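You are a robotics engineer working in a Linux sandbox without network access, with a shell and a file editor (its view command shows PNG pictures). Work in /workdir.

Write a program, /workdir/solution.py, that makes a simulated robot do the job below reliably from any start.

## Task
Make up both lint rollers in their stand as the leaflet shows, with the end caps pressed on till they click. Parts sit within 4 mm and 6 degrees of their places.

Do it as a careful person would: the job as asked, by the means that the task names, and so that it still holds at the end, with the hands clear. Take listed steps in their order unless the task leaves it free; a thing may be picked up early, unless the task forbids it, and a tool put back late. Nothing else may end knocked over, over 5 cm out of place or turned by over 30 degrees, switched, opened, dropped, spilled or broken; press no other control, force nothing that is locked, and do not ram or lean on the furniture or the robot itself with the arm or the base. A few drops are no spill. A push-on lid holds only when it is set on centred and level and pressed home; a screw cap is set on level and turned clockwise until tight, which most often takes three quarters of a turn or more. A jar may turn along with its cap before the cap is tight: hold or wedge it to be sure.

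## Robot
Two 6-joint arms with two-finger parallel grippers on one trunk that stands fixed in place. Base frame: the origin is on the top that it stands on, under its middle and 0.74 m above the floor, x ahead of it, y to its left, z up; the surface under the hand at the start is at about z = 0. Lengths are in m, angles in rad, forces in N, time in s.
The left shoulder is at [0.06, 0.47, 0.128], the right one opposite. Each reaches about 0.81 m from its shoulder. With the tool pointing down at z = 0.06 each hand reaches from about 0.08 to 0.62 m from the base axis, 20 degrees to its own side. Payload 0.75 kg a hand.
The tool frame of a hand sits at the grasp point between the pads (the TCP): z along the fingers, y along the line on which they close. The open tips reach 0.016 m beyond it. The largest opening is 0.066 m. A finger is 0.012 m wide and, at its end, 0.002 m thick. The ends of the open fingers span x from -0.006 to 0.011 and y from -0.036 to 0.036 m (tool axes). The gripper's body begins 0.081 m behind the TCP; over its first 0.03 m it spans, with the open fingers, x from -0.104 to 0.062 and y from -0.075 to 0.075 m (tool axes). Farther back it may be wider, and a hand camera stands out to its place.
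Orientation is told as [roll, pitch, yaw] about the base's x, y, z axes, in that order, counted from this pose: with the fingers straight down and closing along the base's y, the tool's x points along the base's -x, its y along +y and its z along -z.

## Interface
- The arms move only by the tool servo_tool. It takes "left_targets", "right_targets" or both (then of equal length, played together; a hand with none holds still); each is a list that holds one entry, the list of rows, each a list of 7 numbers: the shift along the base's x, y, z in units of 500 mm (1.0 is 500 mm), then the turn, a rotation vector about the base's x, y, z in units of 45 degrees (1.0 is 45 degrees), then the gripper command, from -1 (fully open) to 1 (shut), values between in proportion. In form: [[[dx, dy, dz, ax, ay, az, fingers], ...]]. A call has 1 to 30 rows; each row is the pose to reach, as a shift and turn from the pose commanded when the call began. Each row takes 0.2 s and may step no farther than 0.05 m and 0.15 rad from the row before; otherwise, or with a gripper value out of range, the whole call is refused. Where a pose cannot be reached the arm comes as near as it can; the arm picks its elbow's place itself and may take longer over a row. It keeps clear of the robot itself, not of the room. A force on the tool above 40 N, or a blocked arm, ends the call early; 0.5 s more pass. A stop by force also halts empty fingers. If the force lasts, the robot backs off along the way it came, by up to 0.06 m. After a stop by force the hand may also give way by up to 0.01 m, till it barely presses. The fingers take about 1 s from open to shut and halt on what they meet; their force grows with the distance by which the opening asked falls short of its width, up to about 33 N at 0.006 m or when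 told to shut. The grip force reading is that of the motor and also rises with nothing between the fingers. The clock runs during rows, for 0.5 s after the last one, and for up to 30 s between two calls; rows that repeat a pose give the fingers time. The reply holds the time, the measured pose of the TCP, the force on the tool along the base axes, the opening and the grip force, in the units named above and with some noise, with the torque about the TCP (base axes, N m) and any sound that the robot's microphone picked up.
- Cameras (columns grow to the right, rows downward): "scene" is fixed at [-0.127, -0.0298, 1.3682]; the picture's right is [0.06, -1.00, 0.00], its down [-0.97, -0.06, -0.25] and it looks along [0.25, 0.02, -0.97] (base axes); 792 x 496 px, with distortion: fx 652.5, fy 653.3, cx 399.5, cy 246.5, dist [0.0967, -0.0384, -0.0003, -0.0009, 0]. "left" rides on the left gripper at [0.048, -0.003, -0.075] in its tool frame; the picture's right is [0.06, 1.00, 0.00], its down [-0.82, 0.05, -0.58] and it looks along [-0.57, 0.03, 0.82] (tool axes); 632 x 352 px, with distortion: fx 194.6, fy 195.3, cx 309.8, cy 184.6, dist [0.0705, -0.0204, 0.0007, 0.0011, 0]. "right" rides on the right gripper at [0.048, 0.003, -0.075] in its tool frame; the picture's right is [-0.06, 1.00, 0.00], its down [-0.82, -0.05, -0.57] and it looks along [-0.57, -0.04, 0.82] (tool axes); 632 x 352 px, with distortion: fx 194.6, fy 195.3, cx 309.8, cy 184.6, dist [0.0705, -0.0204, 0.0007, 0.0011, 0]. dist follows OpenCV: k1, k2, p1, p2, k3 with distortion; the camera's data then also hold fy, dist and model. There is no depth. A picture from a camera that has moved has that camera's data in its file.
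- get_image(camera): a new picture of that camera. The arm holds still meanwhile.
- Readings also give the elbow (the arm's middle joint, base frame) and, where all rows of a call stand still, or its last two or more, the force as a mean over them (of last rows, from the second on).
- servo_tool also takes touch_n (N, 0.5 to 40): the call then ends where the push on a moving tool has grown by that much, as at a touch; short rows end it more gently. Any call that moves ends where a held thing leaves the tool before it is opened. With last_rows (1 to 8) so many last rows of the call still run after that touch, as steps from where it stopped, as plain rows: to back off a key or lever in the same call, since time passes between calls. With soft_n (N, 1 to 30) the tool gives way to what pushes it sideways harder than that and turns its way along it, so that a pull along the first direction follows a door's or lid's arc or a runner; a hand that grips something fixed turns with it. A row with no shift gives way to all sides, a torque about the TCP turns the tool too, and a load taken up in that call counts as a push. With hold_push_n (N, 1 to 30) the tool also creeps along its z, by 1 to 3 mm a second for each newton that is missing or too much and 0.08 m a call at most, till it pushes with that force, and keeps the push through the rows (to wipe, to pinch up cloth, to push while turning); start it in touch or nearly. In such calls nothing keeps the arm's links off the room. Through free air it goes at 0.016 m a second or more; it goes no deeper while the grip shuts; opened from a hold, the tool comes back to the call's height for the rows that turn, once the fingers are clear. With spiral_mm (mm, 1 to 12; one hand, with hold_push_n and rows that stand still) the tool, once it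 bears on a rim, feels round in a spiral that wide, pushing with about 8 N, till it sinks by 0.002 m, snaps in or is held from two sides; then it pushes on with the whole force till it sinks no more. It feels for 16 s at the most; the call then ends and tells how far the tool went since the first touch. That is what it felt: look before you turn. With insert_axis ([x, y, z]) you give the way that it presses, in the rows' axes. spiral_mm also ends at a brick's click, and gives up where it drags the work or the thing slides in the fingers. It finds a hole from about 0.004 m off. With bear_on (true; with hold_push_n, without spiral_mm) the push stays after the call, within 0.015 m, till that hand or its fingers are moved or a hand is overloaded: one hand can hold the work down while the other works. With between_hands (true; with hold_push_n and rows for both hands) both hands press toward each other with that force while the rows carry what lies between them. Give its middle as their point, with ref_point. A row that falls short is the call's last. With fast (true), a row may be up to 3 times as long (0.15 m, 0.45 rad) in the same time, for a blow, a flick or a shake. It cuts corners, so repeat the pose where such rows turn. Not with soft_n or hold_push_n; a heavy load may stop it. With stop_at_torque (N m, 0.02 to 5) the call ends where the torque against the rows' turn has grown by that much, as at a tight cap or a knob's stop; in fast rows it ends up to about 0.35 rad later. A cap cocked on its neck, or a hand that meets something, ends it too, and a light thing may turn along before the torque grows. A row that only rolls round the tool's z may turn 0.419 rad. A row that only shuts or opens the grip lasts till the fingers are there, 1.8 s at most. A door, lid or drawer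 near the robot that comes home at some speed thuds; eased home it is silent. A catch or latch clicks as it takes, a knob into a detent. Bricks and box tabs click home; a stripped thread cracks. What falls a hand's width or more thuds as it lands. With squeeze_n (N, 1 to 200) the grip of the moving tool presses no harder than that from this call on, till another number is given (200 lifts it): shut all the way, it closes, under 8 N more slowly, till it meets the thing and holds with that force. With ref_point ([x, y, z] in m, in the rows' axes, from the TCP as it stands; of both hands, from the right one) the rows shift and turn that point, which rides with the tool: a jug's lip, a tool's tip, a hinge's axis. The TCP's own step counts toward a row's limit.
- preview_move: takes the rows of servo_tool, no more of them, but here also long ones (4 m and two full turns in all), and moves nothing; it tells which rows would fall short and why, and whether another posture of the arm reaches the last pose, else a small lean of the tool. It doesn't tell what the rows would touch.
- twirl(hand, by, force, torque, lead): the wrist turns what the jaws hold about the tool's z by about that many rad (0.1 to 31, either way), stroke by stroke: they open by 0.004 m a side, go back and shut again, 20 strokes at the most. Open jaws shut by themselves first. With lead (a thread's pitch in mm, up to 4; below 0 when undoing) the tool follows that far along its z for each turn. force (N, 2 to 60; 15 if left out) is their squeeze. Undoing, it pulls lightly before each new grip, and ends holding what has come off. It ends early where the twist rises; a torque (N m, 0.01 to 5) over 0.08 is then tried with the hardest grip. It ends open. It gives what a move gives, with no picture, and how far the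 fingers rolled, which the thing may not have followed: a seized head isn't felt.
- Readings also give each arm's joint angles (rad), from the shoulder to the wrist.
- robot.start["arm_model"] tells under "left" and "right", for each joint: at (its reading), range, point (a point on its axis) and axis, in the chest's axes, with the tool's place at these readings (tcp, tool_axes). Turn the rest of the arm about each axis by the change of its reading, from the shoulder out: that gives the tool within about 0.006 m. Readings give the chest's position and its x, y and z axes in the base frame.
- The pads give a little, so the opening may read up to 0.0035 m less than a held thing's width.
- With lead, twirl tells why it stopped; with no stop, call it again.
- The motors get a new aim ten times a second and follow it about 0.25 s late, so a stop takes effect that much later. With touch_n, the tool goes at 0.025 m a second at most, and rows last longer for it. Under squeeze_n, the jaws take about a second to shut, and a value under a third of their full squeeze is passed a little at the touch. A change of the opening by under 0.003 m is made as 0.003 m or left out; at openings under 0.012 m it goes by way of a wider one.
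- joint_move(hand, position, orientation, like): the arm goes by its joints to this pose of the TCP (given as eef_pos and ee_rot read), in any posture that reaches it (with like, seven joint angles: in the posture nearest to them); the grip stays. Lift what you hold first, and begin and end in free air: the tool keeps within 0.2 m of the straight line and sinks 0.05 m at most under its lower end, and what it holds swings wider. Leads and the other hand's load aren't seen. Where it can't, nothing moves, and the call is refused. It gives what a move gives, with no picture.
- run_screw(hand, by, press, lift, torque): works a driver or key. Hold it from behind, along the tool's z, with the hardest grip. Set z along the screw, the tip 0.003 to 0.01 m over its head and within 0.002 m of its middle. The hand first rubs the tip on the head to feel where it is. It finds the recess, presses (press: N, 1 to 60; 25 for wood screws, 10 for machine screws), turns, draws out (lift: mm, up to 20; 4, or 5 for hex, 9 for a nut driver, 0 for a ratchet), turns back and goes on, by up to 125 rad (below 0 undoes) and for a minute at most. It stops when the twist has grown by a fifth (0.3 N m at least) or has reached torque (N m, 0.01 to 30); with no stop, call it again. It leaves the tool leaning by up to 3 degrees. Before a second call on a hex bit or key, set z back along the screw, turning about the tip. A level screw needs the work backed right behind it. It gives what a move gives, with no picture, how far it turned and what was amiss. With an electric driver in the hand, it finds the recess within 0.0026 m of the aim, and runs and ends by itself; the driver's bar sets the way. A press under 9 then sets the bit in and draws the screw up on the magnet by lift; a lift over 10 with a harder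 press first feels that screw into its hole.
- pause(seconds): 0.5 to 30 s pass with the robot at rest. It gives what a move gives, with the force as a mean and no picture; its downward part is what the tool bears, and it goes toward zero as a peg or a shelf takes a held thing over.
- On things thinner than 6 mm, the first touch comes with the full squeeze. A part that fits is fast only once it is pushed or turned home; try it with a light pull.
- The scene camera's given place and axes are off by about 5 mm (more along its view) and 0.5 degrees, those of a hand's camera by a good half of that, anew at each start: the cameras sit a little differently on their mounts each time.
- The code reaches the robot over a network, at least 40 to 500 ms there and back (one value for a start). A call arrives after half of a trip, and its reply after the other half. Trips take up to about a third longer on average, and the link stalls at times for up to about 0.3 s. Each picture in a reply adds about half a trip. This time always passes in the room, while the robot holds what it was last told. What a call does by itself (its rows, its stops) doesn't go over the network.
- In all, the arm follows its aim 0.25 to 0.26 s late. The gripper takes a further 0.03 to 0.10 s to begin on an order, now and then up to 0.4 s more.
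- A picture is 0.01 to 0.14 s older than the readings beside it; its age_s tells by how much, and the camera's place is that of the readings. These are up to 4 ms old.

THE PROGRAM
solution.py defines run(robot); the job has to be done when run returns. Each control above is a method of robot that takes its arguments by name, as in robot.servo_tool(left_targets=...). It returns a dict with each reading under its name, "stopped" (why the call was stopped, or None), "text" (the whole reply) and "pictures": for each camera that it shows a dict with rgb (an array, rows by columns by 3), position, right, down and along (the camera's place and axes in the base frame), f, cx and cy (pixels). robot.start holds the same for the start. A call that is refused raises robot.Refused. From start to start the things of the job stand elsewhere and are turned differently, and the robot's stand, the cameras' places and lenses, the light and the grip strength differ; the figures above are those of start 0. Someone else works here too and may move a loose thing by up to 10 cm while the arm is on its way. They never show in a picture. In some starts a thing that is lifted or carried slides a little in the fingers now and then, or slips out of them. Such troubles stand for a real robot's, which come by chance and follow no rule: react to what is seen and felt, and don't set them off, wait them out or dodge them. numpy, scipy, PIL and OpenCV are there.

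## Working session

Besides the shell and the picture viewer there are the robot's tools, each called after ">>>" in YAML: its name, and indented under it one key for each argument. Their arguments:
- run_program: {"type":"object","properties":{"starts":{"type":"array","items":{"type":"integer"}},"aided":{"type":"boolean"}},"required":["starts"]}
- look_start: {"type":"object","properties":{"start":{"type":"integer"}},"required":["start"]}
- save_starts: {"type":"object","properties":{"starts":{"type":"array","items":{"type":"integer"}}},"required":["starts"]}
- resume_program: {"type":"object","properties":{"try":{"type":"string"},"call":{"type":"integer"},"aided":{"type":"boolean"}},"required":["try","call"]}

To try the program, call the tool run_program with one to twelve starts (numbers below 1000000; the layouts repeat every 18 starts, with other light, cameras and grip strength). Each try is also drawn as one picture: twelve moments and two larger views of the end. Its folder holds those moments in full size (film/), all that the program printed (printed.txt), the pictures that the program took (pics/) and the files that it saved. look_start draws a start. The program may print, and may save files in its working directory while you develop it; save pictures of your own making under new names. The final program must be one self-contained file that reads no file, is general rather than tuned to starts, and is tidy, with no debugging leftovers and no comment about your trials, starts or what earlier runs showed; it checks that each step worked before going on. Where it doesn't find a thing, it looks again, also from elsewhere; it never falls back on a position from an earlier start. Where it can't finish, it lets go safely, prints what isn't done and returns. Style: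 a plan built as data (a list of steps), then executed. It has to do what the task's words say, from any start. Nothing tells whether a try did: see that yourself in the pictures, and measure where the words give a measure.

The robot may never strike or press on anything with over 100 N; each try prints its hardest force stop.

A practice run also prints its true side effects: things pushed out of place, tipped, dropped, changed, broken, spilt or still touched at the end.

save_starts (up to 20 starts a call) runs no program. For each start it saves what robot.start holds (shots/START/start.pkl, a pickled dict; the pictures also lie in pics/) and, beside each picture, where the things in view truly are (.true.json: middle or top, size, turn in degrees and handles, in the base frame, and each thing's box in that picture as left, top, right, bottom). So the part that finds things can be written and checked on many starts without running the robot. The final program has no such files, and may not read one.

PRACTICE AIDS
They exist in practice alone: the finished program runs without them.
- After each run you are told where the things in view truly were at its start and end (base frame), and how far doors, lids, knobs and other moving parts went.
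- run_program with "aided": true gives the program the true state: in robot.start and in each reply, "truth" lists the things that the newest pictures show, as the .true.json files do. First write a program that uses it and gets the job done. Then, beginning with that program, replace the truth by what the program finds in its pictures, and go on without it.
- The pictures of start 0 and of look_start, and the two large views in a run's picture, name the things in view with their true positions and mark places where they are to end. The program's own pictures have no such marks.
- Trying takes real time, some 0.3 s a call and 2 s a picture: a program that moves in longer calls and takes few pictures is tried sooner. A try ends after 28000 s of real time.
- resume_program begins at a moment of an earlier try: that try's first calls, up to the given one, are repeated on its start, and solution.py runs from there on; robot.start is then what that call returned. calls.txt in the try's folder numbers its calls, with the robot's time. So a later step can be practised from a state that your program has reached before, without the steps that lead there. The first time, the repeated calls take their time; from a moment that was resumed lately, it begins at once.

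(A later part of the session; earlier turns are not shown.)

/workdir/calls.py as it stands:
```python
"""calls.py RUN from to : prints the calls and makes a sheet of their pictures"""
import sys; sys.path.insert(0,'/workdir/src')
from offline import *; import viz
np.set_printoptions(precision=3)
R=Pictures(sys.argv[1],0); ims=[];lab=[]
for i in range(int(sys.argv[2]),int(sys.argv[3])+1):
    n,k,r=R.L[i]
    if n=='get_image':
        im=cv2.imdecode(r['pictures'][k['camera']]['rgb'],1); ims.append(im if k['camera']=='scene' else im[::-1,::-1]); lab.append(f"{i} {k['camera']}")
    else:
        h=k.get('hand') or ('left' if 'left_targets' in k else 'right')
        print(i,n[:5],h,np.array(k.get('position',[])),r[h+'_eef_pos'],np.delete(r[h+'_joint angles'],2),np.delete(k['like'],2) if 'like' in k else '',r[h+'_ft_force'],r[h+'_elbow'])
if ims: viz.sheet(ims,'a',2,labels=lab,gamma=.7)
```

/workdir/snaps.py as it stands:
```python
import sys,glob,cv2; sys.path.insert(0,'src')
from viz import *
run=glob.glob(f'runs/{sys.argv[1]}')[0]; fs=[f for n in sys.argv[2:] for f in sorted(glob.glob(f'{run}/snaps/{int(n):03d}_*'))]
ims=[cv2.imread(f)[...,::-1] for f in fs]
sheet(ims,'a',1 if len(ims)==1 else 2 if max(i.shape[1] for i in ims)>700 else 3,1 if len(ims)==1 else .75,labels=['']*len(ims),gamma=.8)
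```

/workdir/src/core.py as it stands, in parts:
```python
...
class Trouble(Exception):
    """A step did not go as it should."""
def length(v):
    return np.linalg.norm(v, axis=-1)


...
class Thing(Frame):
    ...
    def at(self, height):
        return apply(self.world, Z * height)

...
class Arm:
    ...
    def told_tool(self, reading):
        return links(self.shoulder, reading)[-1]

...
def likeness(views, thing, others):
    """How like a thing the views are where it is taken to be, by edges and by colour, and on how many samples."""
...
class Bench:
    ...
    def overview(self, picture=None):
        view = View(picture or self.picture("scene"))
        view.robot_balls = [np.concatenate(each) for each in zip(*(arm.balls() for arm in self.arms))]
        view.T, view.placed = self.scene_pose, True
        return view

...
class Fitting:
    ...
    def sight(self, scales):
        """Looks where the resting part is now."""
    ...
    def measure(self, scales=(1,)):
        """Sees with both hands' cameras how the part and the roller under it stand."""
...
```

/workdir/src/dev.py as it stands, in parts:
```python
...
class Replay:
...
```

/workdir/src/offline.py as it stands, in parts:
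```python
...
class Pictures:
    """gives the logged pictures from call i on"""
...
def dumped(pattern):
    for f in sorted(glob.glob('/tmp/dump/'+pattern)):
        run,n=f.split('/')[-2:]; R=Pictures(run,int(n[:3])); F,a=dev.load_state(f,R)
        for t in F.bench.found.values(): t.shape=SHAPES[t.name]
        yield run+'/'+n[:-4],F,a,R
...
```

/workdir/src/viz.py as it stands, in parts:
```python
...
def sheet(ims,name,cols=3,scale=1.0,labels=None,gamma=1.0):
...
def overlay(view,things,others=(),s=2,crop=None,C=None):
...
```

View /workdir/pics/a.png

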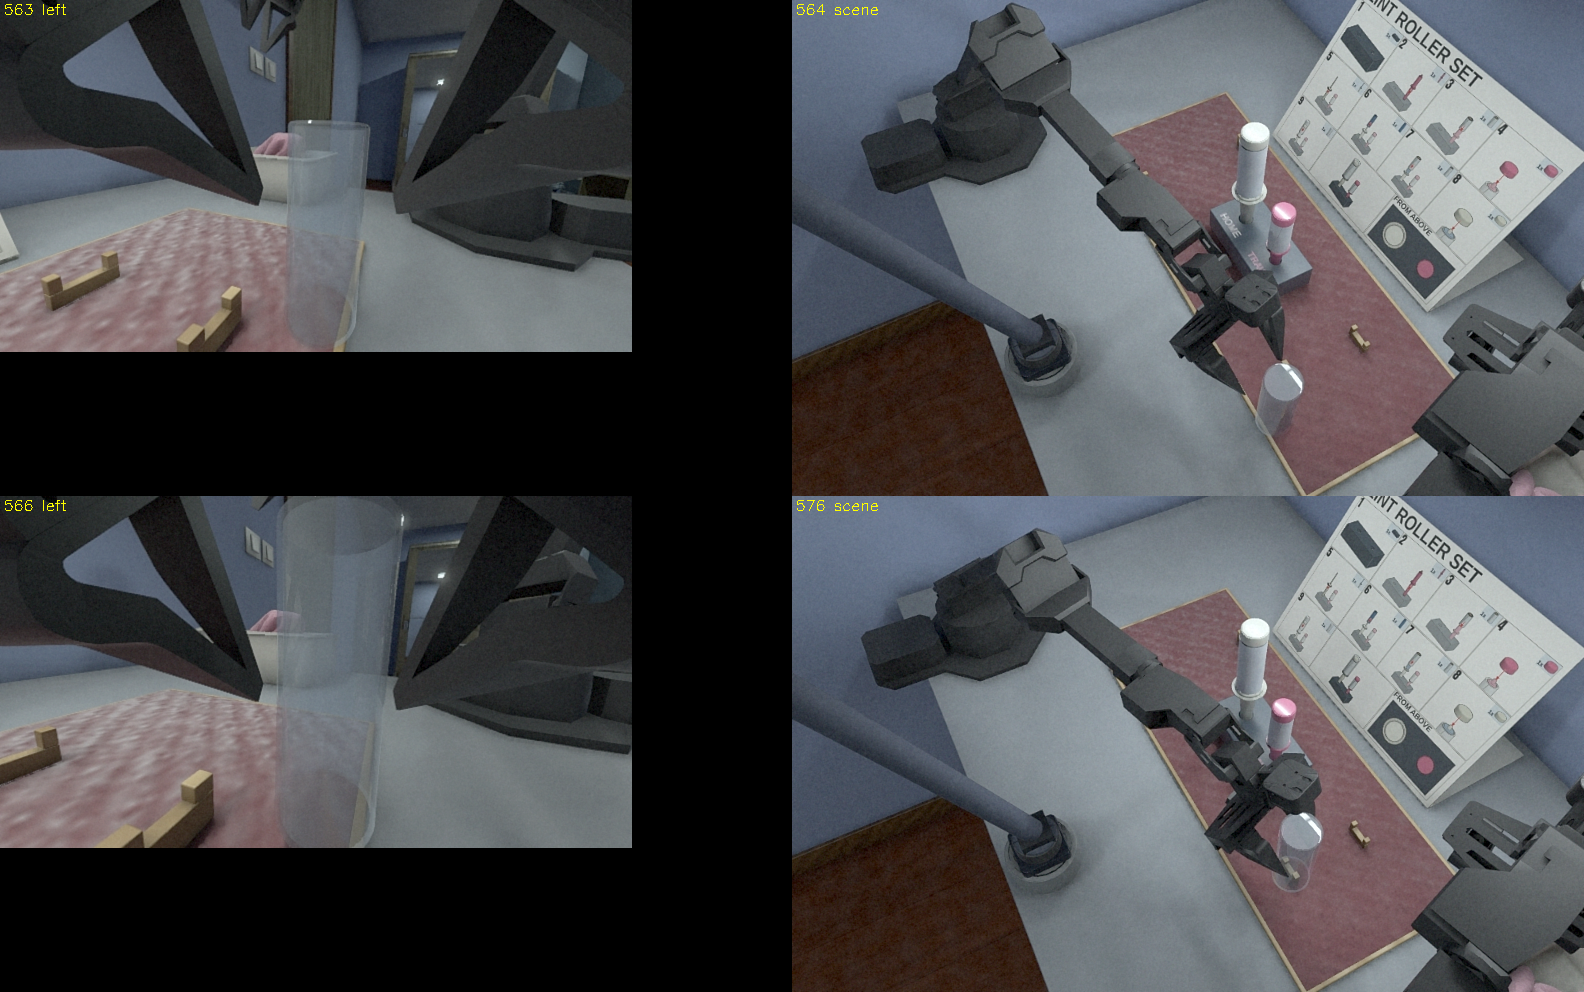

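```bash
cd /workdir && export OMP_NUM_THREADS=1 OPENBLAS_NUM_THREADS=1 && cat src/harness.py && python3 calls.py 019_start106 53 66 && cat > t59.py <<'E'
import sys; sys.path.insert(0,'/workdir/src')
from offline import *
D=[]
for run in sorted(glob.glob('runs/019*')):
    for n,k,r in Pictures(run[5:],0).L:
        if n in('joint_move','servo_tool'):
            h=k.get('hand') or ('left' if 'left_targets' in k else 'right')
            D.append((r[h+'_joint angles'][3],abs(r[h+'_joint angles'][5]),length(r[h+'_ft_force'])))
D=np.array(D)
for a in np.arange(.5,2.9,.15):
    m=(D[:,0]>a)&(D[:,0]<a+.15)
    if m.any(): print('elbow %.2f'%a,m.sum(),np.percentile(D[m,2],[50,95,100]))
E
python3 t59.py
```

```text
import pickle, numpy as np, cv2
class Rec:
    """records calls + replies; pictures are kept as png bytes"""
    def __init__(s,robot):
        s.r=robot; s.Refused=robot.Refused; s.start=robot.start; s.f=open('log.pkl','wb'); s.n=0; s.put('start',{},robot.start)
    def put(s,name,kw,r):
        r=dict(r); r['pictures']={c:{**p,'rgb':cv2.imencode('.png',p['rgb'])[1]} for c,p in r.get('pictures',{}).items()}
        pickle.dump((name,kw,r),s.f); s.f.flush()
    def note(s,**kw): s.put('note',kw,{})
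    def __getattr__(s,name):
        def call(**kw):
            r=getattr(s.r,name)(**kw); s.n+=1; s.put(name,kw,r); return r
        return call
def load(run):
    out=[]
    with open(f'/workdir/runs/{run}/log.pkl','rb') as f:
        while True:
            try: e=pickle.load(f)
            except EOFError: return out
            for p in e[2]['pictures'].values(): p['rgb']=cv2.imdecode(p['rgb'],1)
            out.append(e)
53 servo right [] [0.3455, -0.1821, 0.0764] [ 0.597  0.391  1.618  0.407  1.386  0.382]  [-2.5, -2.8, -1.8] [0.1999, -0.375, 0.383]
54 joint right [ 0.36  -0.163  0.107] [0.3564, -0.1677, 0.0862] [ 0.675  0.351  1.599  0.265  1.293  0.293] [ 0.679  0.309  1.586  0.263  1.287  0.284] [1.8, 0.2, -7.0] [0.1839, -0.3708, 0.3889]
55 joint right [ 0.448 -0.164  0.146] [0.4475, -0.1653, 0.1262] [ 0.705  0.234  1.67  -0.133  0.819  0.536] [ 0.708  0.197  1.667 -0.134  0.815  0.534] [12.2, 10.3, -0.1] [0.1569, -0.387, 0.4059]
56 joint right [ 0.486 -0.129  0.247] [0.4893, -0.1287, 0.2236] [ 0.737  0.126  1.728 -0.527  0.36   0.768] [ 0.738  0.086  1.731 -0.528  0.346  0.768] [11.2, 10.5, 0.2] [0.1319, -0.405, 0.4179]
57 pause right [] [0.4889, -0.1287, 0.224] [ 0.737  0.124  1.73  -0.527  0.36   0.768]  [10.0, 8.6, -0.7] [0.1309, -0.405, 0.4179]
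61 pause right [] [0.4883, -0.129, 0.2247] [ 0.737  0.122  1.731 -0.527  0.358  0.768]  [8.7, 7.1, -0.4] [0.1309, -0.406, 0.4191]
65 joint right [ 0.448 -0.179  0.124] [0.4448, -0.1809, 0.1175] [ 0.665  0.248  1.66  -0.063  0.895  0.583] [ 0.663  0.244  1.644 -0.06   0.9    0.584] [-12.0, -7.4, -3.0] [0.1629, -0.3889, 0.404]
66 joint right [ 0.349 -0.18   0.101] [0.3464, -0.1817, 0.0959] [ 0.599  0.37   1.581  0.4    1.44   0.41 ] [ 0.595  0.366  1.569  0.409  1.446  0.407] [-12.4, -6.7, -1.0] [0.1959, -0.378, 0.3861]
elbow 0.50 3 [ 25.4  29.5  30. ]
elbow 0.65 23 [ 21.9  28.9  29.7]
elbow 0.80 17 [ 24.2  27.7  27.9]
elbow 0.95 100 [ 20.   24.3  25.9]
elbow 1.10 287 [ 18.5  22.2  25.3]
elbow 1.25 428 [ 15.6  20.1  22.7]
elbow 1.40 613 [ 13.7  17.7  19.1]
elbow 1.55 706 [ 13.3  16.8  19.3]
elbow 1.70 848 [ 10.5  15.2  17.7]
elbow 1.85 312 [  5.4  14.4  16.6]
elbow 2.00 259 [  5.3  13.6  16.8]
elbow 2.15 185 [  5.2  13.8  15.1]
elbow 2.30 171 [  5.2  12.4  15.8]
elbow 2.45 28 [  3.8  14.8  15.8]
elbow 2.60 4 [ 10.3  15.6  16.1]
```

```bash
cd /workdir && export OMP_NUM_THREADS=1 OPENBLAS_NUM_THREADS=1 && cat /tmp/dump019.txt; cat > t60.py <<'E'
import sys; sys.path.insert(0,'/workdir/src')
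from offline import *
np.set_printoptions(precision=2)
R=dev.Replay('019_start106',62)
old=Arm.follow
def f(s,p):
    if R.i>50: print(R.i,'path',s.joints,*p)
    old(s,p)
Arm.follow=f
o2=Arm.send
def g(s,a):
    if R.i>52: print(R.i,'send',a,s.told_tool(a)[:3,3])
    if R.L[R.i+1][0]!='joint_move': raise Trouble('refused')
    o2(s,a)
Arm.send=g
core.run(R)
E
python3 t60.py
```

```text
53 path [ 0.58  0.4   1.62  0.45  1.4   0.38] [ 0.66  0.35  1.6   0.31  1.31  0.29] [ 0.72  0.13  1.73 -0.48  0.37  0.76] [ 0.7   0.33  1.87 -1.58 -0.76  1.12]
53 send [ 0.68  0.31  1.59  0.26  1.29  0.28] [ 0.36 -0.16  0.11]
54 send [ 0.71  0.2   1.67 -0.13  0.82  0.53] [ 0.45 -0.16  0.15]
55 send [ 0.74  0.09  1.73 -0.53  0.35  0.77] [ 0.49 -0.13  0.25]
56 send [ 0.72  0.22  1.8  -1.07 -0.22  0.95] [ 0.47 -0.06  0.21]
Fitting the pink handle: refused.
60 path [ 0.72  0.13  1.73 -0.48  0.38  0.77] [ 0.7   0.33  1.86 -1.58 -0.76  1.12]
60 send [ 0.72  0.22  1.8  -1.07 -0.22  0.95] [ 0.47 -0.06  0.21]
Fitting the pink handle: refused.
62 path [ 0.72  0.13  1.73 -0.48  0.38  0.76] [ 0.58  0.37  1.58  0.45  1.46  0.41]
62 send [ 0.66  0.24  1.64 -0.06  0.9   0.58] [ 0.45 -0.18  0.12]
62 path [ 0.72  0.13  1.73 -0.48  0.38  0.76] [ 0.72  0.66  1.11  0.29  1.72  0.72]
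62 send [ 0.74  0.29  1.51 -0.27  0.81  0.75] [ 0.48 -0.14  0.16]
62 path [ 0.72  0.13  1.73 -0.48  0.38  0.76] [ 0.78  0.53  1.32  0.31  1.61  0.75]
62 send [ 0.76  0.25  1.58 -0.26  0.77  0.76] [ 0.47 -0.13  0.16]
62 path [ 0.72  0.13  1.73 -0.48  0.38  0.76] [ 0.54  0.42  1.5   0.22  1.6   0.5 ]
62 send [ 0.67  0.22  1.64 -0.29  0.77  0.67] [ 0.48 -0.18  0.15]
62 path [ 0.72  0.13  1.73 -0.48  0.38  0.76] [ 0.33  0.51  1.39  0.37  1.61  0.22]
62 send [ 0.6   0.25  1.6  -0.24  0.77  0.58] [ 0.51 -0.2   0.15]
Stopped, as there is nowhere to set the pink handle down. Not fitted: pink handle, short roll, pink cap, white handle, spool, long roll, white cap, cover.
62 path [ 0.72  0.13  1.73 -0.48  0.38  0.76] [ 0.3 -0.3  1.8  0.   1.2  0. ]
62 send [ 0.52 -0.12  1.77 -0.28  0.77  0.38] [ 0.47 -0.28  0.27]
```

```bash
cd /workdir && export OMP_NUM_THREADS=1 OPENBLAS_NUM_THREADS=1 && cat > t59.py <<'E'
import sys; sys.path.insert(0,'/workdir/src')
from offline import *
np.set_printoptions(precision=2)
for run in sorted(glob.glob('runs/01[2389]*')):
    q={}
    for i,(n,k,r) in enumerate(Pictures(run[5:],0).L):
        if n in('joint_move','servo_tool'):
            h=k.get('hand') or ('left' if 'left_targets' in k else 'right')
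            new=np.delete(r[h+'_joint angles'],2)
            if h in q and n=='joint_move' and (q[h][4]*new[4]<0 or abs(new[4])<.25 or np.abs(new-np.delete(k['like'],2)).max()>.1): print(run[-9:],i,h,q[h],new,np.abs(new-np.delete(k['like'],2)).max().round(2))
            q[h]=new
E
python3 t59.py | head -50
```

```text
12_start0 54 right [ 0.98 -0.07  2.08  0.42  0.61  0.06] [ 1.09 -0.05  2.17  0.64  0.22 -0.21] 0.01
12_start0 55 right [ 1.09 -0.05  2.17  0.64  0.22 -0.21] [ 1.21 -0.04  2.27  0.89 -0.18 -0.51] 0.02
12_start0 87 right [ 1.5  -0.01  2.4   0.55 -0.44  0.02] [ 1.55 -0.05  2.25  0.18 -0.05  0.47] 0.05
12_start0 88 right [ 1.55 -0.05  2.25  0.18 -0.05  0.47] [ 1.6  -0.08  2.09 -0.29  0.35  1.02] 0.03
12_start0 192 left [ 0.9   0.03  2.05  0.07  0.58  0.8 ] [ 0.91  0.08  2.08 -0.3   0.13  0.76] 0.02
12_start0 193 left [ 0.91  0.08  2.08 -0.3   0.13  0.76] [ 0.92  0.14  2.11 -0.68 -0.32  0.74] 0.01
12_start0 225 left [ 0.84  0.23  2.17 -0.86 -0.48  0.74] [ 0.86  0.23  2.03 -0.69  0.01  0.95] 0.04
12_start4 44 right [ 0.72  0.28  1.73  0.74  0.68 -0.01] [ 0.84  0.21  1.71  0.79  0.24 -0.18] 0.04
12_start4 45 right [ 0.84  0.21  1.71  0.79  0.24 -0.18] [ 0.98  0.29  1.81  0.72 -0.15 -0.35] 0.01
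12_start4 81 right [ 1.31  0.34  1.94  0.07 -0.28  0.19] [ 1.37  0.45  1.68 -0.37  0.27  0.77] 0.02
12_start4 170 left [ 0.79 -0.06  2.06  0.4   0.32  0.09] [ 0.85  0.01  2.2   0.36 -0.11 -0.09] 0.04
12_start4 203 left [ 0.94 -0.06  2.46  0.03 -0.33  0.41] [ 1.01 -0.06  2.36 -0.09  0.1   0.83] 0.03
12_start7 180 left [ 0.58  0.19  1.83  0.02  0.65  0.39] [ 0.55  0.15  1.86  0.02  0.24  0.26] 0.04
12_start7 181 left [ 0.55  0.15  1.86  0.02  0.24  0.26] [ 0.67  0.09  2.07  0.13 -0.11  0.06] 0.04
12_start7 211 left [ 0.63 -0.09  2.37  0.42 -0.52 -0.64] [ 0.42 -0.17  2.21  0.45 -0.17 -0.87] 0.03
12_start7 212 left [ 0.42 -0.17  2.21  0.45 -0.17 -0.87] [ 0.16 -0.16  2.17  0.55  0.2  -1.07] 0.01
12_start9 51 right [ 0.74  0.29  1.67 -0.3   0.54  0.8 ] [ 0.74  0.28  1.74 -0.56  0.18  0.85] 0.04
12_start9 52 right [ 0.74  0.28  1.74 -0.56  0.18  0.85] [ 0.76  0.26  1.88 -0.84 -0.16  0.86] 0.05
12_start9 83 right [ 0.69  0.22  2.19 -1.05 -0.65  0.68] [ 0.57  0.04  2.02 -0.7  -0.07  0.47] 0.04
12_start9 84 right [ 0.57  0.04  2.02 -0.7  -0.07  0.47] [ 0.45 -0.13  1.86 -0.35  0.51  0.26] 0.03
_start100 52 right [ 0.86  0.02  2.01  0.17  0.53  0.53] [ 0.85  0.06  2.09 -0.18  0.07  0.52] 0.05
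_start100 53 right [ 0.85  0.06  2.09 -0.18  0.07  0.52] [ 0.84  0.1   2.17 -0.59 -0.39  0.58] 0.01
_start100 82 right [ 0.75  0.04  2.33 -0.88 -0.3   0.74] [ 0.78 -0.06  2.31 -0.85  0.21  1.04] 0.03
_start100 190 left [ 1.03 -0.16  2.09  0.69  0.36 -0.05] [ 1.17 -0.04  2.22  0.77 -0.17 -0.3 ] 0.01
_start100 222 left [ 1.47  0.08  2.4   0.55 -0.37  0.61] [ 1.41  0.04  2.32  0.48 -0.02  0.97] 0.1
_start100 223 left [ 1.41  0.04  2.32  0.48 -0.02  0.97] [ 1.34 -0.01  2.25  0.25  0.34  1.53] 0.03
_start101 52 right [ 0.89 -0.    2.03  0.58  0.34 -0.02] [ 0.95  0.04  2.17  0.53 -0.12 -0.08] 0.02
_start101 87 right [ 1.1  -0.07  2.21  0.27 -0.62  0.02] [ 0.93 -0.03  1.97  0.09 -0.17  0.4 ] 0.02
_start101 88 right [ 0.93 -0.03  1.97  0.09 -0.17  0.4 ] [ 0.77  0.01  1.73 -0.1   0.29  0.79] 0.02
_start101 196 left [ 0.8   0.07  1.82  0.53  0.57  0.19] [ 0.99  0.15  1.97  0.64 -0.   -0.14] 0.02
_start101 227 left [ 0.91 -0.04  2.26  0.59 -0.3  -0.98] [ 0.71 -0.01  2.16  0.53  0.14 -1.29] 0.02
_start102 53 right [ 0.98  0.17  1.83  0.91  0.41 -0.07] [ 1.13  0.2   1.92  1.19 -0.11 -0.57] 0.01
_start102 83 right [ 0.93 -0.14  2.1   0.74 -0.35 -0.41] [ 0.74 -0.17  2.02  0.58  0.14 -0.26] 0.04
_start102 187 left [ 1.03  0.04  1.84  0.16  0.58  0.15] [ 1.1   0.02  2.    0.32  0.11 -0.17] 0.04
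_start102 188 left [ 1.1   0.02  2.    0.32  0.11 -0.17] [ 1.18 -0.    2.16  0.5  -0.36 -0.5 ] 0.03
_start102 227 left [ 0.64 -0.06  2.16  0.51 -0.35 -0.94] [ 0.47 -0.04  2.09  0.43  0.13 -1.16] 0.05
_start103 51 right [ 0.87 -0.02  2.08 -0.61  0.27  0.64] [ 0.85  0.    2.2  -0.99 -0.24  0.77] 0.01
_start103 92 right [ 0.56 -0.11  2.43 -0.65 -0.27 -0.36] [ 0.52 -0.12  2.42 -0.54 -0.01 -0.62] 0.2
_start103 93 right [ 0.52 -0.12  2.42 -0.54 -0.01 -0.62] [ 0.49 -0.14  2.42 -0.06  0.27 -1.25] 0.03
_start103 205 left [ 0.86  0.08  2.06  0.19  0.63  0.53] [ 0.87  0.09  2.07 -0.02  0.18  0.47] 0.02
_start103 206 left [ 0.87  0.09  2.07 -0.02  0.18  0.47] [ 0.88  0.07  2.09 -0.39 -0.21  0.29] 0.04
_start103 225 left [ 1.05  0.15  2.21 -0.51 -0.56  0.35] [ 0.8   0.    2.09 -0.36  0.02  0.25] 0.04
_start103 252 left [ 0.56 -0.16  1.94 -0.19  0.62  0.13] [ 0.8   0.    2.07 -0.36  0.04  0.25] 0.01
_start103 253 left [ 0.8   0.    2.07 -0.36  0.04  0.25] [ 1.05  0.15  2.21 -0.51 -0.56  0.35] 0.01
_start103 285 left [ 1.03  0.05  2.38 -0.54 -0.34  0.73] [ 1.04  0.03  2.32 -0.53  0.07  1.04] 0.1
_start104 53 right [ 1.15 -0.02  2.   -0.64  0.46  0.99] [ 1.11  0.02  2.14 -0.81 -0.06  0.85] 0.06
_start104 91 right [ 1.06 -0.04  2.42 -0.91 -0.31  0.95] [ 1.16 -0.12  2.4  -0.74  0.11  1.21] 0.03
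_start104 211 left [ 0.91 -0.14  2.32  0.1   0.46  0.45] [ 0.95 -0.16  2.41  0.02  0.05  0.39] 0.04
_start104 212 left [ 0.95 -0.16  2.41  0.02  0.05  0.39] [ 0.99 -0.18  2.49 -0.12 -0.37  0.41] 0.02
_start104 255 left [ 0.92 -0.1   2.42 -0.28 -0.36  0.57] [ 0.96 -0.05  2.3  -0.37  0.07  0.94] 0.04
```

```bash
cd /workdir && grep -B2 "fingers missed" runs/019_start116/out.txt | cut -c1-200; awk '$1>=318 && $1<=345' runs/019_start116/out.txt | cut -c1-250; for r in runs/019*; do grep -A1 "at grip" $r/out.txt | grep servo | sed 's/.*open //' | awk '{printf "%.1f ", $1*1000}'; echo; done; grep -h "plan pink handle" runs/019*/out.txt | cut -c1-100
```

```text
48 at grip [-1.2  0.3 -0.1 -1.5  7.7 -2.1]
49     servo right 90.1 F [-2.0, -1.3, 0.0] open 0.0238 24.6  
49 TROUBLE the fingers missed the pink handle
--
101 at grip [-0.3 -0.4 -0.5 -3.5  2.5 -2.5]
102     servo right 181.1 F [2.4, 2.9, 0.2] open 0.0257 24.6  
102 TROUBLE the fingers missed the pink handle
--
156 at grip [ 0.8  0.8  0.1  0.  -3.6  5.5]
157     servo right 270.7 F [-3.9, -1.6, 0.3] open 0.0241 24.9  
157 TROUBLE the fingers missed the pink handle
--
212 at grip [ 0.1  0.1  0.2 -2.1  0.1 -2.9]
213     servo right 360.9 F [1.7, 2.3, 0.6] open 0.0245 25.2  
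213 TROUBLE the fingers missed the pink handle
--
271 at grip [ 0.6 -0.5 -0.7 -6.6  6.4  0.5]
272     servo right 453.2 F [3.6, 2.7, -0.3] open 0.0265 25.1  
272 TROUBLE the fingers missed the pink handle
318 plan pink handle right 1.53 slope 35.0 h 63.02 [ 0.6  0.6  1.4  0.2  1.8  0.7]
321 look right [ 0.2 -0.  -0.1 -0.  -0.1 -0.8] True [[0.76, 44.0], [0.28, 27.0]]
321 sight pink handle [-0.  0. -0.] [ 1.  0.  0.] 0.81 178
321       vs truth pink handle [ 5.6 -3.6 -0. ] true tilt 90 [0.01, 0.05]
323     servo right 537.8 F [-6.4, -4.5, -2.0] open 0.0405 0.1  
324 look right [-0.1 -0.1 -0.1  0.6 -1.  -1.1] True [[0.69, 22.0], [0.82, 1.0]]
324 sight pink handle [-0.  0.  0.] [ 1.  0.  0.] 0.76 232
324       vs truth pink handle [ 5.6 -3.6  0. ] true tilt 90 [0.01, 0.05]
326 at grip [-0.8 -0.8 -0.7 -0.6 -1.2 -3. ]
327     servo right 542.4 F [-0.7, 1.2, 2.6] open 0.018 24.9  
328     servo right 546.1 F [1.0, 1.1, -1.4] open 0.0179 25.3  
339 look left [ 0.2 -0.6 -3.   0.9  4.4 -0.3] True [[0.58, 44.0], [0.71, 194.0]]
340 look right [ 0.4  0.1 -0.1  2.  -1.8 -1.1] True [[0.44, 32.0], [0.71, 135.0]]
340 measure pink handle foot [ 1.4 -1.1 59.2] tilt [-0.4 -0.9] change [-1.5  0.1 -1.8  2.2 20.  -3.2] like 0.7 0.76 [[0.66, 119.0], [0.74, 159.0]] handle
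340       vs truth pink handle [ 5.3 -3.   1.7] true tilt 1 [0.074, 0.229]
340       vs truth stand [ 5.  -3.6  0. ] true tilt 0 [0.008, 0.054]
17.9 29.6 32.0 22.2 28.5 37.4 37.8 48.8 
18.1 18.1 29.8 31.9 22.5 29.0 36.1 37.6 48.7 48.9 
17.6 29.7 31.9 22.7 29.0 36.9 38.0 49.3 
18.1 30.0 31.6 22.5 28.8 36.8 37.7 48.9 
17.9 31.2 31.9 22.0 28.1 37.2 37.6 49.8 
17.5 30.9 31.5 22.3 28.8 36.9 37.9 49.2 
17.6 
17.7 30.7 31.9 22.3 28.1 36.0 37.7 48.7 
17.9 29.7 31.9 22.4 28.8 36.1 37.5 49.0 
17.9 29.6 31.9 22.4 28.3 36.9 38.0 48.8 
23.8 25.7 24.1 24.5 26.5 18.0 30.6 32.1 22.3 28.6 37.4 37.9 49.3 
17.8 29.8 31.9 22.6 28.6 36.0 37.4 
37 plan pink handle right 1.05 slope 25.0 h 61.96 [ 0.7  0.2  1.9  0.3  1.4  0.6]
38 plan pink handle right 1.3 slope 25.0 h 61.96 [ 0.5  0.4  1.5  0.4  1.5  0.4]
71 plan pink handle right 1.31 slope 25.0 h 61.96 [ 0.5  0.4  1.5  0.4  1.5  0.4]
38 plan pink handle right 1.09 slope 25.0 h 61.96 [ 0.8  0.3  1.8  0.3  1.4  0.7]
40 plan pink handle right 2.65 slope 15.0 h 60.81 [ 1.   0.4  1.6 -0.1  1.7  1.1]
38 plan pink handle right 1.03 slope 25.0 h 61.96 [ 0.7  0.2  1.9  0.3  1.4  0.6]
38 plan pink handle right 0.92 slope 15.0 h 60.81 [ 0.6  0.3  1.7  0.2  1.4  0.5]
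38 plan pink handle right 1.1 slope 15.0 h 60.81 [ 0.8  0.6  1.3  0.   1.7  0.8]
38 plan pink handle right 1.1 slope 25.0 h 61.96 [ 0.7  0.2  1.9  0.3  1.4  0.6]
40 plan pink handle right 1.31 slope 15.0 h 60.81 [ 0.7  0.4  1.6  0.4  1.3  0.5]
37 plan pink handle right 1.37 slope 25.0 h 61.96 [ 0.7  0.6  1.2  0.3  1.7  0.7]
38 plan pink handle right 1.53 slope 35.0 h 63.02 [ 0.6  0.6  1.4  0.2  1.8  0.7]
93 plan pink handle right 1.52 slope 35.0 h 63.02 [ 0.6  0.6  1.4  0.2  1.8  0.7]
147 plan pink handle right 1.53 slope 35.0 h 63.02 [ 0.6  0.6  1.4  0.2  1.8  0.7]
204 plan pink handle right 1.53 slope 35.0 h 63.02 [ 0.6  0.6  1.4  0.2  1.8  0.7]
259 plan pink handle right 1.53 slope 35.0 h 63.02 [ 0.6  0.6  1.4  0.2  1.8  0.7]
318 plan pink handle right 1.53 slope 35.0 h 63.02 [ 0.6  0.6  1.4  0.2  1.8  0.7]
38 plan pink handle right 1.23 slope 25.0 h 61.96 [ 0.6  0.5  1.4  0.3  1.6  0.6]
```

```bash
cd /workdir && awk '$1>=415 && $1<=560' runs/019_start116/out.txt | grep -E "measure|CAUGHT|plan|sight|pushed" | cut -c1-250;  awk '$1>=691 && $1<=704' runs/019_start116/out.txt | cut -c1-250
```

```text
415 plan pink cap right 0.35 slope 55.0 h 19.01 [ 0.3  0.1  1.9  0.1  0.8  0. ]
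422 sight pink cap [ 0.6  0.2 -0.5] [ 0.3  0.   0.9] 0.64 103
425 sight pink cap [ 0.1 -0.  -0. ] [ 0.3  0.   0.9] 0.66 140
436 measure pink cap foot [ -3.3  -2.4 174.7] tilt [ 0.7  0.3] change [ 0.6  1.6 -1.4 -9.1 12.9  6.6] like 0.72 0.82 0.23 0.68 [[0.58, 49.0], [0.8, 83.0]] handle [ 0.2 -0.4  0. ] [ 0.5  0.9]
441 measure pink cap foot [   0.1    0.   158.9] tilt [ 0.  -0.1] change [ 0.   0.1  0.  -2.6  0.1  1.9] like 0.7 0.85 0.21 0.61 [[0.54, 47.0], [0.79, 83.0]] handle [ 0.2 -0.5  0. ] [ 0.6  1. ]
444 measure pink cap foot [  0.8  -0.4 155.3] tilt [ 1.5 -0.9] change [ 0.1 -0.  -0.2  1.4  0.8 -1. ] like 0.7 0.85 0.22 0.62 [[0.53, 45.0], [0.78, 83.0]] handle [ 0.1 -0.8  0. ] [ 0.8  1.7]
444 CAUGHT
451 measure pink cap foot [   0.2    1.5  158.9] tilt [-0.3  0.5] change [-0.   0.   0.1 -2.2  1.6  1.6] like 0.72 0.85 0.21 0.6 [[0.6, 46.0], [0.79, 83.0]] handle [ 0.2 -0.6  0. ] [ 0.5  1.1]
457 measure pink cap foot [ -0.1   0.2 159.3] tilt [ 0.5  0.1] change [-0.1 -0.   0.1  0.3 -1.9 -0.2] like 0.71 0.84 0.22 0.61 [[0.56, 47.0], [0.79, 83.0]] handle [ 0.2 -0.7  0. ] [ 0.5  1.1]
460 measure pink cap foot [ -0.8   0.8 155.5] tilt [ 1.3 -1.4] change [ 0.1  0.  -0.1  1.   2.1 -0.7] like 0.73 0.84 0.23 0.61 [[0.61, 45.0], [0.8, 83.0]] handle [-0.  -0.8  0. ] [ 1.3  1.7]
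460 CAUGHT
465 measure pink cap foot [   4.     1.9  158.7] tilt [-0.6  0.7] change [-0.  -0.1  0.   1.3  0.8 -0.9] like 0.71 0.84 0.22 0.57 [[0.61, 46.0], [0.77, 83.0]] handle [ 0.2 -0.7  0. ] [ 0.4  1.1]
469 measure pink cap foot [   0.5    0.7  159.2] tilt [ 0.1 -0.2] change [-0.1 -0.   0.1 -0.9 -0.8  0.6] like 0.72 0.85 0.22 0.61 [[0.6, 46.0], [0.79, 83.0]] handle [ 0.2 -0.7  0. ] [ 0.5  1.2]
472 measure pink cap foot [   0.7    0.4  155.6] tilt [ 1.5 -1.3] change [ 0.   0.  -0.1  0.4  0.3 -0.3] like 0.71 0.85 0.24 0.59 [[0.55, 45.0], [0.8, 83.0]] handle [-0.  -0.9  0. ] [ 1.2  1.8]
472 CAUGHT
483 measure pink cap foot [ -0.3   0.2 157.5] tilt [-0.6  0.8] change [-0.   0.   0.  -0.1  0.3  0.1] like 0.73 0.85 0.23 0.58 [[0.62, 45.0], [0.78, 83.0]] handle [ 0.2 -0.8  0. ] [ 0.5  1.2]
486 measure pink cap foot [ -0.2   0.2 155.7] tilt [ 1.5  0.1] change [ 0.1 -0.  -0.2 -0.1  1.3  0.1] like 0.72 0.83 0.21 0.6 [[0.59, 46.0], [0.8, 83.0]] handle [ 0.3 -1.   0. ] [ 0.1  1.6]
486 CAUGHT
493 measure pink cap foot [ -0.7   0.5 159.1] tilt [-0.  -0.3] change [-0.1  0.   0.1 -1.6 -0.3  1.2] like 0.73 0.84 0.23 0.6 [[0.63, 45.0], [0.79, 83.0]] handle [ 0.1 -0.9  0. ] [ 0.5  1.2]
497 measure pink cap foot [  1.2  -0.8 158.8] tilt [-0.1 -0.1] change [-0.1  0.   0.2  1.3 -1.4 -0.9] like 0.71 0.84 0.24 0.61 [[0.55, 45.0], [0.79, 83.0]] handle [ 0.2 -0.9  0. ] [ 0.4  1.2]
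500 measure pink cap foot [  1.6  -1.3 155.7] tilt [ 2.1 -1.5] change [ 0.1 -0.  -0.2  0.9  0.8 -0.7] like 0.71 0.85 0.24 0.6 [[0.57, 45.0], [0.79, 83.0]] handle [-0.1 -1.3  0. ] [ 1.2  2.4]
500 CAUGHT
505 measure pink cap foot [   1.     4.7  160. ] tilt [-1.4  0.6] change [ 0.1 -0.  -0.1  1.1  1.9 -0.8] like 0.72 0.85 0.22 0.57 [[0.62, 45.0], [0.77, 83.0]] handle [ 0.1 -0.8  0. ] [ 0.6  1. ]
516 measure pink cap foot [   0.3    0.1  158.7] tilt [ 0.  0.] change [-0.2  0.   0.2 -0.4 -1.2  0.3] like 0.72 0.85 0.22 0.6 [[0.58, 45.0], [0.79, 83.0]] handle [ 0.1 -0.9  0. ] [ 0.5  1.1]
526 measure pink cap foot [ -1.    0.9 158.9] tilt [ 0.1  0. ] change [ 0.   0.  -0.  -0.6  0.3  0.5] like 0.73 0.85 0.23 0.59 [[0.62, 45.0], [0.8, 83.0]] handle [ 0.1 -0.9  0. ] [ 0.5  1.1]
529 measure pink cap foot [ -0.6   1.8 155.7] tilt [ 1.7 -1.3] change [ 0.1  0.  -0.2  0.9  0.6 -0.7] like 0.71 0.85 0.23 0.59 [[0.58, 46.0], [0.79, 83.0]] handle [-0.1 -1.1  0. ] [ 1.1  1.9]
529 CAUGHT
535 measure pink cap foot [   0.6    1.4  159.6] tilt [-0.4  0.8] change [-0.  -0.1  0.   0.4  1.3 -0.3] like 0.73 0.85 0.23 0.59 [[0.62, 46.0], [0.79, 83.0]] handle [ 0.1 -0.9  0. ] [ 0.5  1.1]
547 measure pink cap foot [  0.7  -1.6 157.5] tilt [-0.   0.1] change [-0.1  0.   0.2 -0.8 -0.9  0.6] like 0.71 0.85 0.25 0.59 [[0.55, 45.0], [0.79, 83.0]] handle [ 0.1 -1.   0. ] [ 0.4  1.2]
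552 measure pink cap foot [  0.   -0.7 159.4] tilt [-0.1 -0.2] change [-0.   0.  -0.   0.4 -0.3 -0.3] like 0.71 0.85 0.24 0.6 [[0.57, 45.0], [0.79, 83.0]] handle [ 0.1 -0.9  0. ] [ 0.4  1.1]
555 measure pink cap foot [ -0.9  -1.8 147.8] tilt [ 0.1 -0.2] change [ 0.1 -0.1 -0.2  1.8  1.8 -1.3] like 0.7 0.85 0.3 0.56 [[0.55, 47.0], [0.79, 83.0]] handle [ 0.  -1.2  0. ] [ 0.6  1.5]
556 pushed 10 True
560 measure pink cap foot [ -1.3  -2.2 146.6] tilt [ 0.5 -0.3] change [-0.9 -2.7  0.7 11.3 -3.4  0. ] like 0.65 0.82 0.29 0.59 [[0.57, 71.0], [0.7, 105.0]] handle [ 0.  -1.2  0. ] [ 0.7  1.3]
691 plan white cap left 0.54 slope 55.0 h 19.01 [-1.3  0.3  1.7 -0.2  0.7  1.3]
694     servo left 1092.9 F [2.1, -5.3, 2.8] open 0.061 0.1  
699 look left [ 0.  0.  0.  0.  0.  0.] False [[0.54, 28.0], [0.28, 44.0]]
699 sight white cap [ 1.  -0.5  0. ] [-0.4  0.   0.9] 0.11 118
699       vs truth white cap [ 58.2 -31.4   7.3] true tilt 0 [0.0, 0.016]
699 TROUBLE the white cap is not where it was
702 look left [ 0.  0.  0.  0.  0.  0.] False [[0.48, 28.0], [0.27, 43.0]]
703 look right [-0.2 -0.3 -0.1 -0.7 -0.1 -0.7] True [[0.97, 42.0], [0.78, 52.0]]
703 low white cap 0.18 60
703 closedness white cap 0 [ 0.]
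703 closedness white cap 0.016 [  0.   10.8]
703 found white cap [119.  -15.3   0. ] [ 0.  0.  1.] [0.53, 0.53, 0.43, 0.43, 0.41]
```

```bash
cd /workdir && export OMP_NUM_THREADS=1 OPENBLAS_NUM_THREADS=1 && awk '$1>=363 && $1<=415' runs/019_start116/out.txt | grep -E "measure|CAUGHT|plan|sight|pushed" | cut -c1-250; ls runs/019_start116/snaps | head -4; python3 snaps.py 019_start116 414 441 444 555
```

```text
363 plan short roll right 1.49 slope 55.0 h 38.46 [ 1.4 -0.   2.2 -0.8  0.7  1.5]
376 sight short roll [ 0.1  0.   0.2] [-0.  0.  1.] 0.85 155
379 sight short roll [-0.1 -0.1  0.1] [-0. -0.  1.] 0.78 169
393 measure short roll foot [  1.   -1.3 165.6] tilt [ 0.4 -0.6] change [-0.4  0.5 -0.5  3.9 -5.4 -2.7] like 0.74 0.82 0.65 [[0.86, 58.0], [0.68, 119.0]] handle [ 0.4 -0.4  0. ] [-0.   0.4]
403 measure short roll foot [ -0.2   0.9 149.8] tilt [-0.2 -0.2] change [-0.1  0.1  0.1  0.9  1.8 -0.6] like 0.75 0.81 0.67 [[0.86, 58.0], [0.7, 123.0]] handle [ 0.3 -0.3  0. ] [ 0.   0.2]
406 measure short roll foot [ -0.5  -0.2 138.4] tilt [ 0.2  0.5] change [-0.  -0.1  0.   1.3  0.3 -0.9] like 0.73 0.8 0.68 [[0.83, 68.0], [0.68, 122.0]] handle [ 0.5 -0.3  0. ] [-0.3  0.4]
410 measure short roll foot [-1.1 -0.3 81.3] tilt [ 0.9 -0.5] change [ 0.2  0.3  0.   6.7 16.5 -4.8] like 0.65 0.77 0.6 [[0.74, 57.0], [0.6, 113.0]] handle [ 0.1 -0.6  0. ] [ 0.7  1.4]
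414 measure short roll foot [-1.1 -0.4 80.9] tilt [ 0.8 -0.6] change [ -1.4  -1.1   0.9  24.5 -13.9  -0. ] like 0.78 0.76 0.57 [[0.77, 76.0], [0.79, 146.0]] handle [ 0.2 -0.4  0. ] [ 0.4  0.8]
415 plan pink cap right 0.35 slope 55.0 h 19.01 [ 0.3  0.1  1.9  0.1  0.8  0. ]
043_sight_pink_handle.jpg
046_sight_pink_handle.jpg
096_sight_pink_handle.jpg
099_sight_pink_handle.jpg
```

View /workdir/pics/a.png

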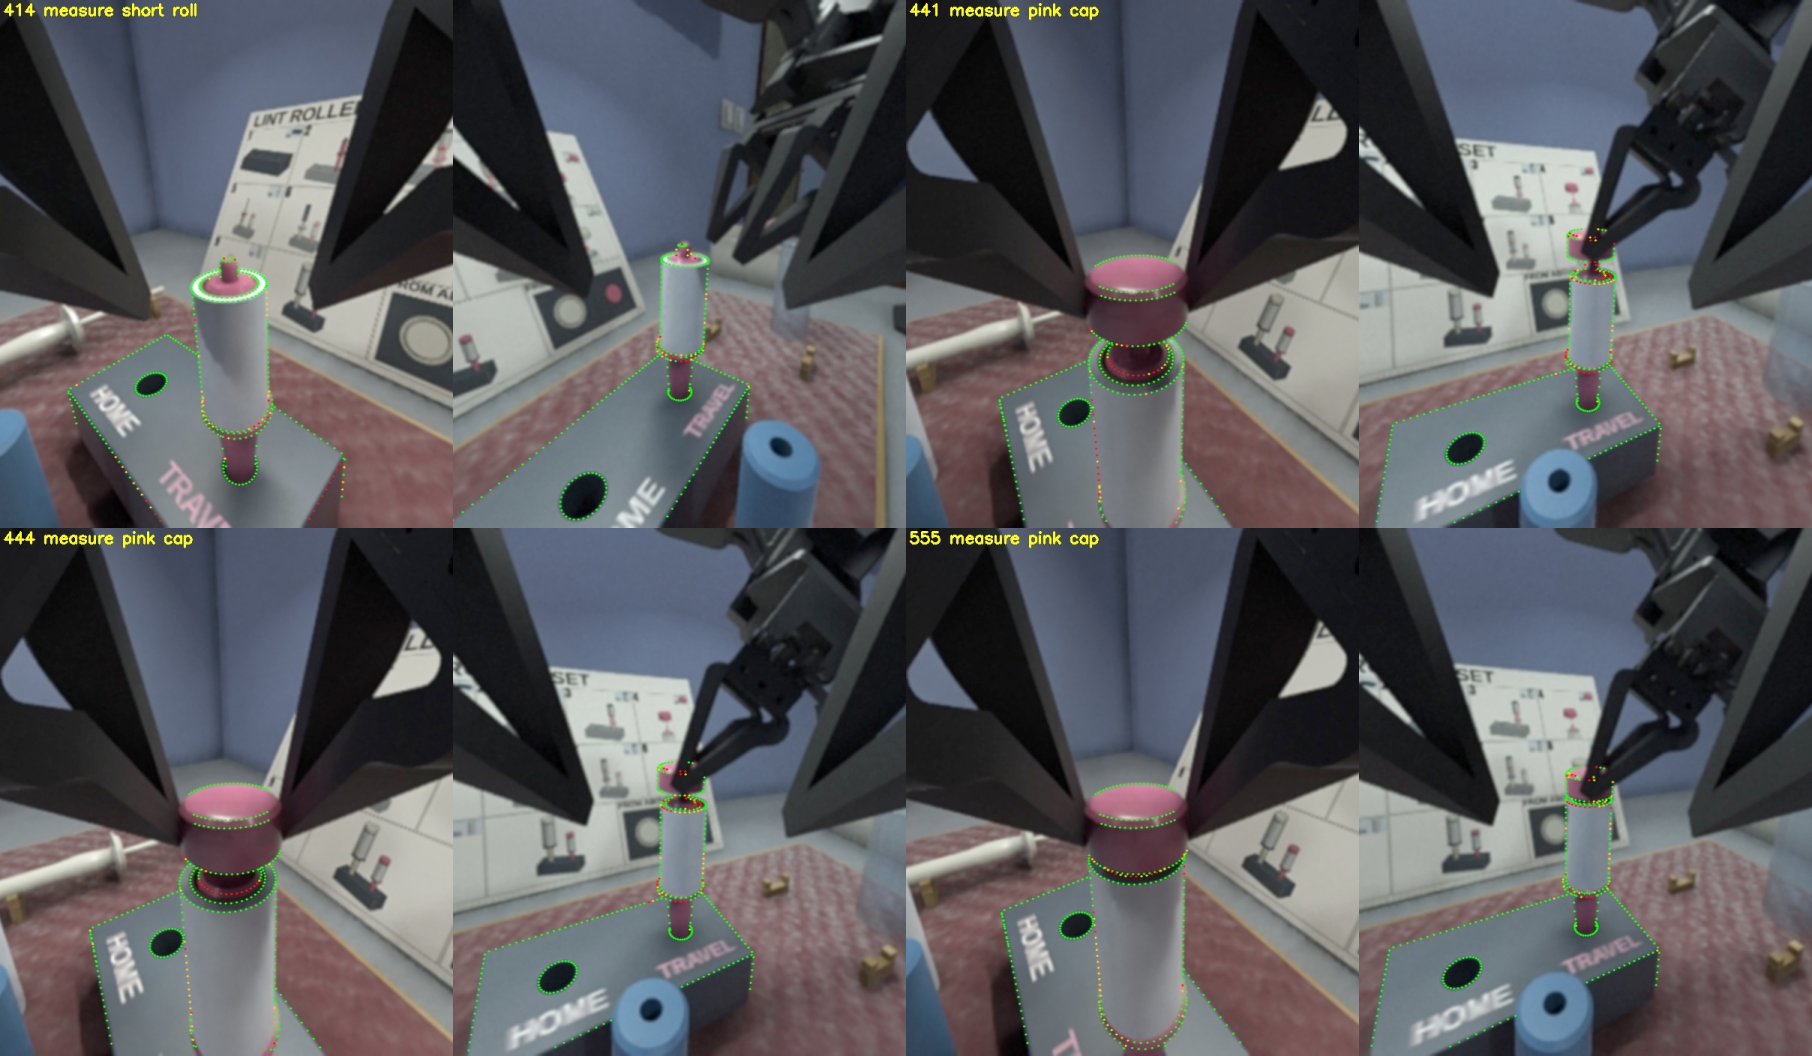

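```bash
cd /workdir && export OMP_NUM_THREADS=1 OPENBLAS_NUM_THREADS=1 && cat /tmp/dump019.txt | grep ^019; sleep 420; cat /tmp/dump019.txt | grep ^019; ls /tmp/dump/019_start116 | head -3
```

```text
019_start106 58 725
019_start105 426 427
019_start106 58 725
019_start105 426 427
019_start108 416 417
019_start107 640 641
019_start109 466 467
019_start110 429 430ls: cannot access '/tmp/dump/019_start116': No such file or directory
```

```bash
cd /workdir && export OMP_NUM_THREADS=1 OPENBLAS_NUM_THREADS=1 && grep -E " low |TROUBLE| found (leaf|tub|stand)|place|board fit| look " runs/019_start111/out.txt | cut -c1-230;  grep -E " low |TROUBLE| found (leaf|tub|stand)" runs/019_start117/out.txt | cut -c1-130 | head -24; python3 calls.py 019_start111 56 60 | cut -c1-50
```

```text
37 board fit (0.7490974437330542, 63) [ 357.9    4.9    0. ]
37 place [[0.88, 0.9, 0.91, 0.82, 0.81, 0.85], [0.85, 0.9, 0.94, 0.89, 0.87, 0.88]] [-1.4 -5.9  0.5  0.5 -1.1 -0.8] [-14.9  -8.2   1.3   2.1  -2.4  -2.3]
37 found stand [ 357.5    4.4    8. ] [ 0.  0.  1.] [0.9, 0.9, 0.77, 0.77, 0.52]
37 found leaflet [ 530.2    6.2    0. ] [ 0.5 -0.   0.9] [0.8, 0.8, 0.79, 0.79, 0.28]
37 found tub [ 426.2 -518.2    0. ] [ 0.  0.  1.] [0.66, 0.66, 0.66, 0.66]
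42 look right [ 0.4 -0.4 -1.1  0.1 -2.3  1.7] True [[0.89, 35.0], [0.37, 18.0]]
45 look right [ 0.4 -0.1 -0.3 -0.6  1.4 -0.5] True [[0.92, 24.0], [0.0, 0.0]]
58 look left [-0.9  0.7 -1.2 -5.8 -3.5 -3.4] True [[0.81, 49.0], [0.84, 169.0]]
59 look right [ 1.  -0.8 -0.4  3.  -1.6 -6.5] True [[0.59, 9.0], [0.82, 64.0]]
60 low leaflet 0.23 55
60 TROUBLE the leaflet has been moved
63 look left [-0.3 -0.2 -0.6 -2.1 -0.9 -1.9] True [[0.79, 48.0], [0.85, 167.0]]
64 look right [ 0.3 -0.6 -0.2  1.9  0.1 -1.8] True [[0.0, 0.0], [0.83, 75.0]]
64 low leaflet 0.25 56
64 found leaflet [493.9 -17.1   0. ] [ 0.5 -0.   0.9] [0.48, 0.47, 0.26, 0.26, 0.25]
89 place [[0.86, 0.9, 0.91, 0.8, 0.83, 0.84], [0.72]] [-1.9 -5.6 -0.8  0.1 -0.7 -0.9] [-14.1  -8.6  -0.4   1.   -2.2  -2.4]
89 low leaflet 0.0948 170
107 place [[0.91, 0.9, 0.92, 0.79, 0.84, 0.83], [0.73]] [-1.9 -5.7 -0.5  0.9 -0.5 -0.8] [-14.1  -8.5  -0.4   1.   -2.1  -2.4]
107 found leaflet [ 530.4    4.9    0. ] [ 0.5 -0.   0.9] [0.73, 0.73, 0.32, 0.31, 0.27]
114 look left [ 0.2  0.1 -0.3 -2.9  0.3 -1.2] True [[0.86, 51.0], [0.8, 191.0]]
115 look right [ 0.1 -0.3 -0.2  1.1  1.  -0.9] True [[0.35, 10.0], [0.8, 56.0]]
116 low leaflet 0.23 65
116 TROUBLE the leaflet has been moved
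119 look left [ 0.  -0.2 -0.4 -2.2  0.5 -1. ] True [[0.86, 52.0], [0.81, 192.0]]
120 look right [ 0.3 -0.3 -0.2  0.6  0.6 -1.1] True [[0.74, 9.0], [0.84, 61.0]]
120 low leaflet 0.25 66
145 place [[0.83, 0.89, 0.95, 0.8, 0.79, 0.83], [0.73]] [-1.8 -5.5 -1.   0.8  0.5 -0.9] [-13.9  -8.6  -0.5   0.5  -1.4  -2.4]
163 place [[0.88, 0.89, 0.75, 0.75, 0.82], [0.76]] [-1.7 -5.5 -0.7  1.   0.6 -0.9] [-13.9  -8.6  -0.5   0.4  -1.3  -2.4]
184 place [[0.86, 0.88, 0.89, 0.8, 0.81, 0.82], [0.75]] [-1.7 -5.6 -0.6  1.4  0.9 -0.9] [-14.   -8.6  -0.5   0.4  -1.2  -2.4]
187 look right [-0.1 -0.4 -0.7 -0.5  0.8  1.8] True [[0.84, 24.0], [0.74, 17.0]]
37 found stand [ 374.1   26.8    8. ] [ 0.  0.  1.] [0.9, 0.89, 0.77, 0.77, 0.31]
37 found leaflet [ 547.2   42.6    0. ] [ 0.5  0.   0.9] [0.81, 0.81, 0.79, 0.79, 0.28]
37 found tub [ 450.7 -495.5    0. ] [ 0.  0.  1.] [0.67, 0.67, 0.67, 0.67, 0.56]
62 low leaflet 0.35 70
366 low tub 0.26 56
366 TROUBLE the tub has been moved
371 low tub 0.37 58
420 low tub 0.27 56
420 TROUBLE the tub has been moved
425 low tub 0.37 57
475 low tub 0.23 56
475 TROUBLE the tub has been moved
480 low tub 0.42 58
530 low tub 0.21 57
530 TROUBLE the tub has been moved
535 low tub 0.38 57
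584 low tub 0.28 56
584 TROUBLE the tub has been moved
589 low tub 0.38 57
640 low tub 0.2 56
640 TROUBLE the tub has been moved
645 low tub 0.39 59
694 low tub 0.24 56
694 TROUBLE the tub has been moved
56 joint left [ 0.377  0.204  0.231] [0.3744, 0.20
57 joint left [ 0.268  0.058  0.167] [0.2677, 0.06
```

```bash
cd /workdir && export OMP_NUM_THREADS=1 OPENBLAS_NUM_THREADS=1 && sleep 200; grep ^019 /tmp/dump019.txt; cat > t53.py <<'E'
import sys,time; sys.path.insert(0,'/workdir/src')
from offline import *; import viz
ims=[]
for tag,F,a,R in dumped('019_start111/057_m*'):
    B=F.bench; V=F.measure(*a); V.append(B.overview()); t=B.found['leaflet']; print(tag,[likeness([v],t,B.things) for v in V])
    ims+=[viz.overlay(v,[t],B.things,s=1) for v in V]
for tag,F,a,R in dumped('019_start107/482_s*'):
    B=F.bench; V=[F.sight(*a),B.overview()]; t=B.found['tub']; print(tag,[likeness([v],t,B.things) for v in V])
    ims+=[viz.overlay(v,[t],B.things,s=2,crop=(t.at(.09),150)) for v in V]
viz.sheet(ims,'a',2)
E
python3 t53.py
```

```text
019_start106 58 725
019_start105 426 427
019_start108 416 417
019_start107 640 641
019_start109 466 467
019_start110 429 430
019_start111 193 194
019_start113 399 400
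019_start114 466 467
019_start115 434 435
019_start111/057_measure_pinkhandle [(0.28297909714453096, 36), (0.14032299739348456, 19), (0.8369199024157391, 120)]
019_start107/482_sight_cover [(0.1318351563391312, 42), (0.0, 0)]
```

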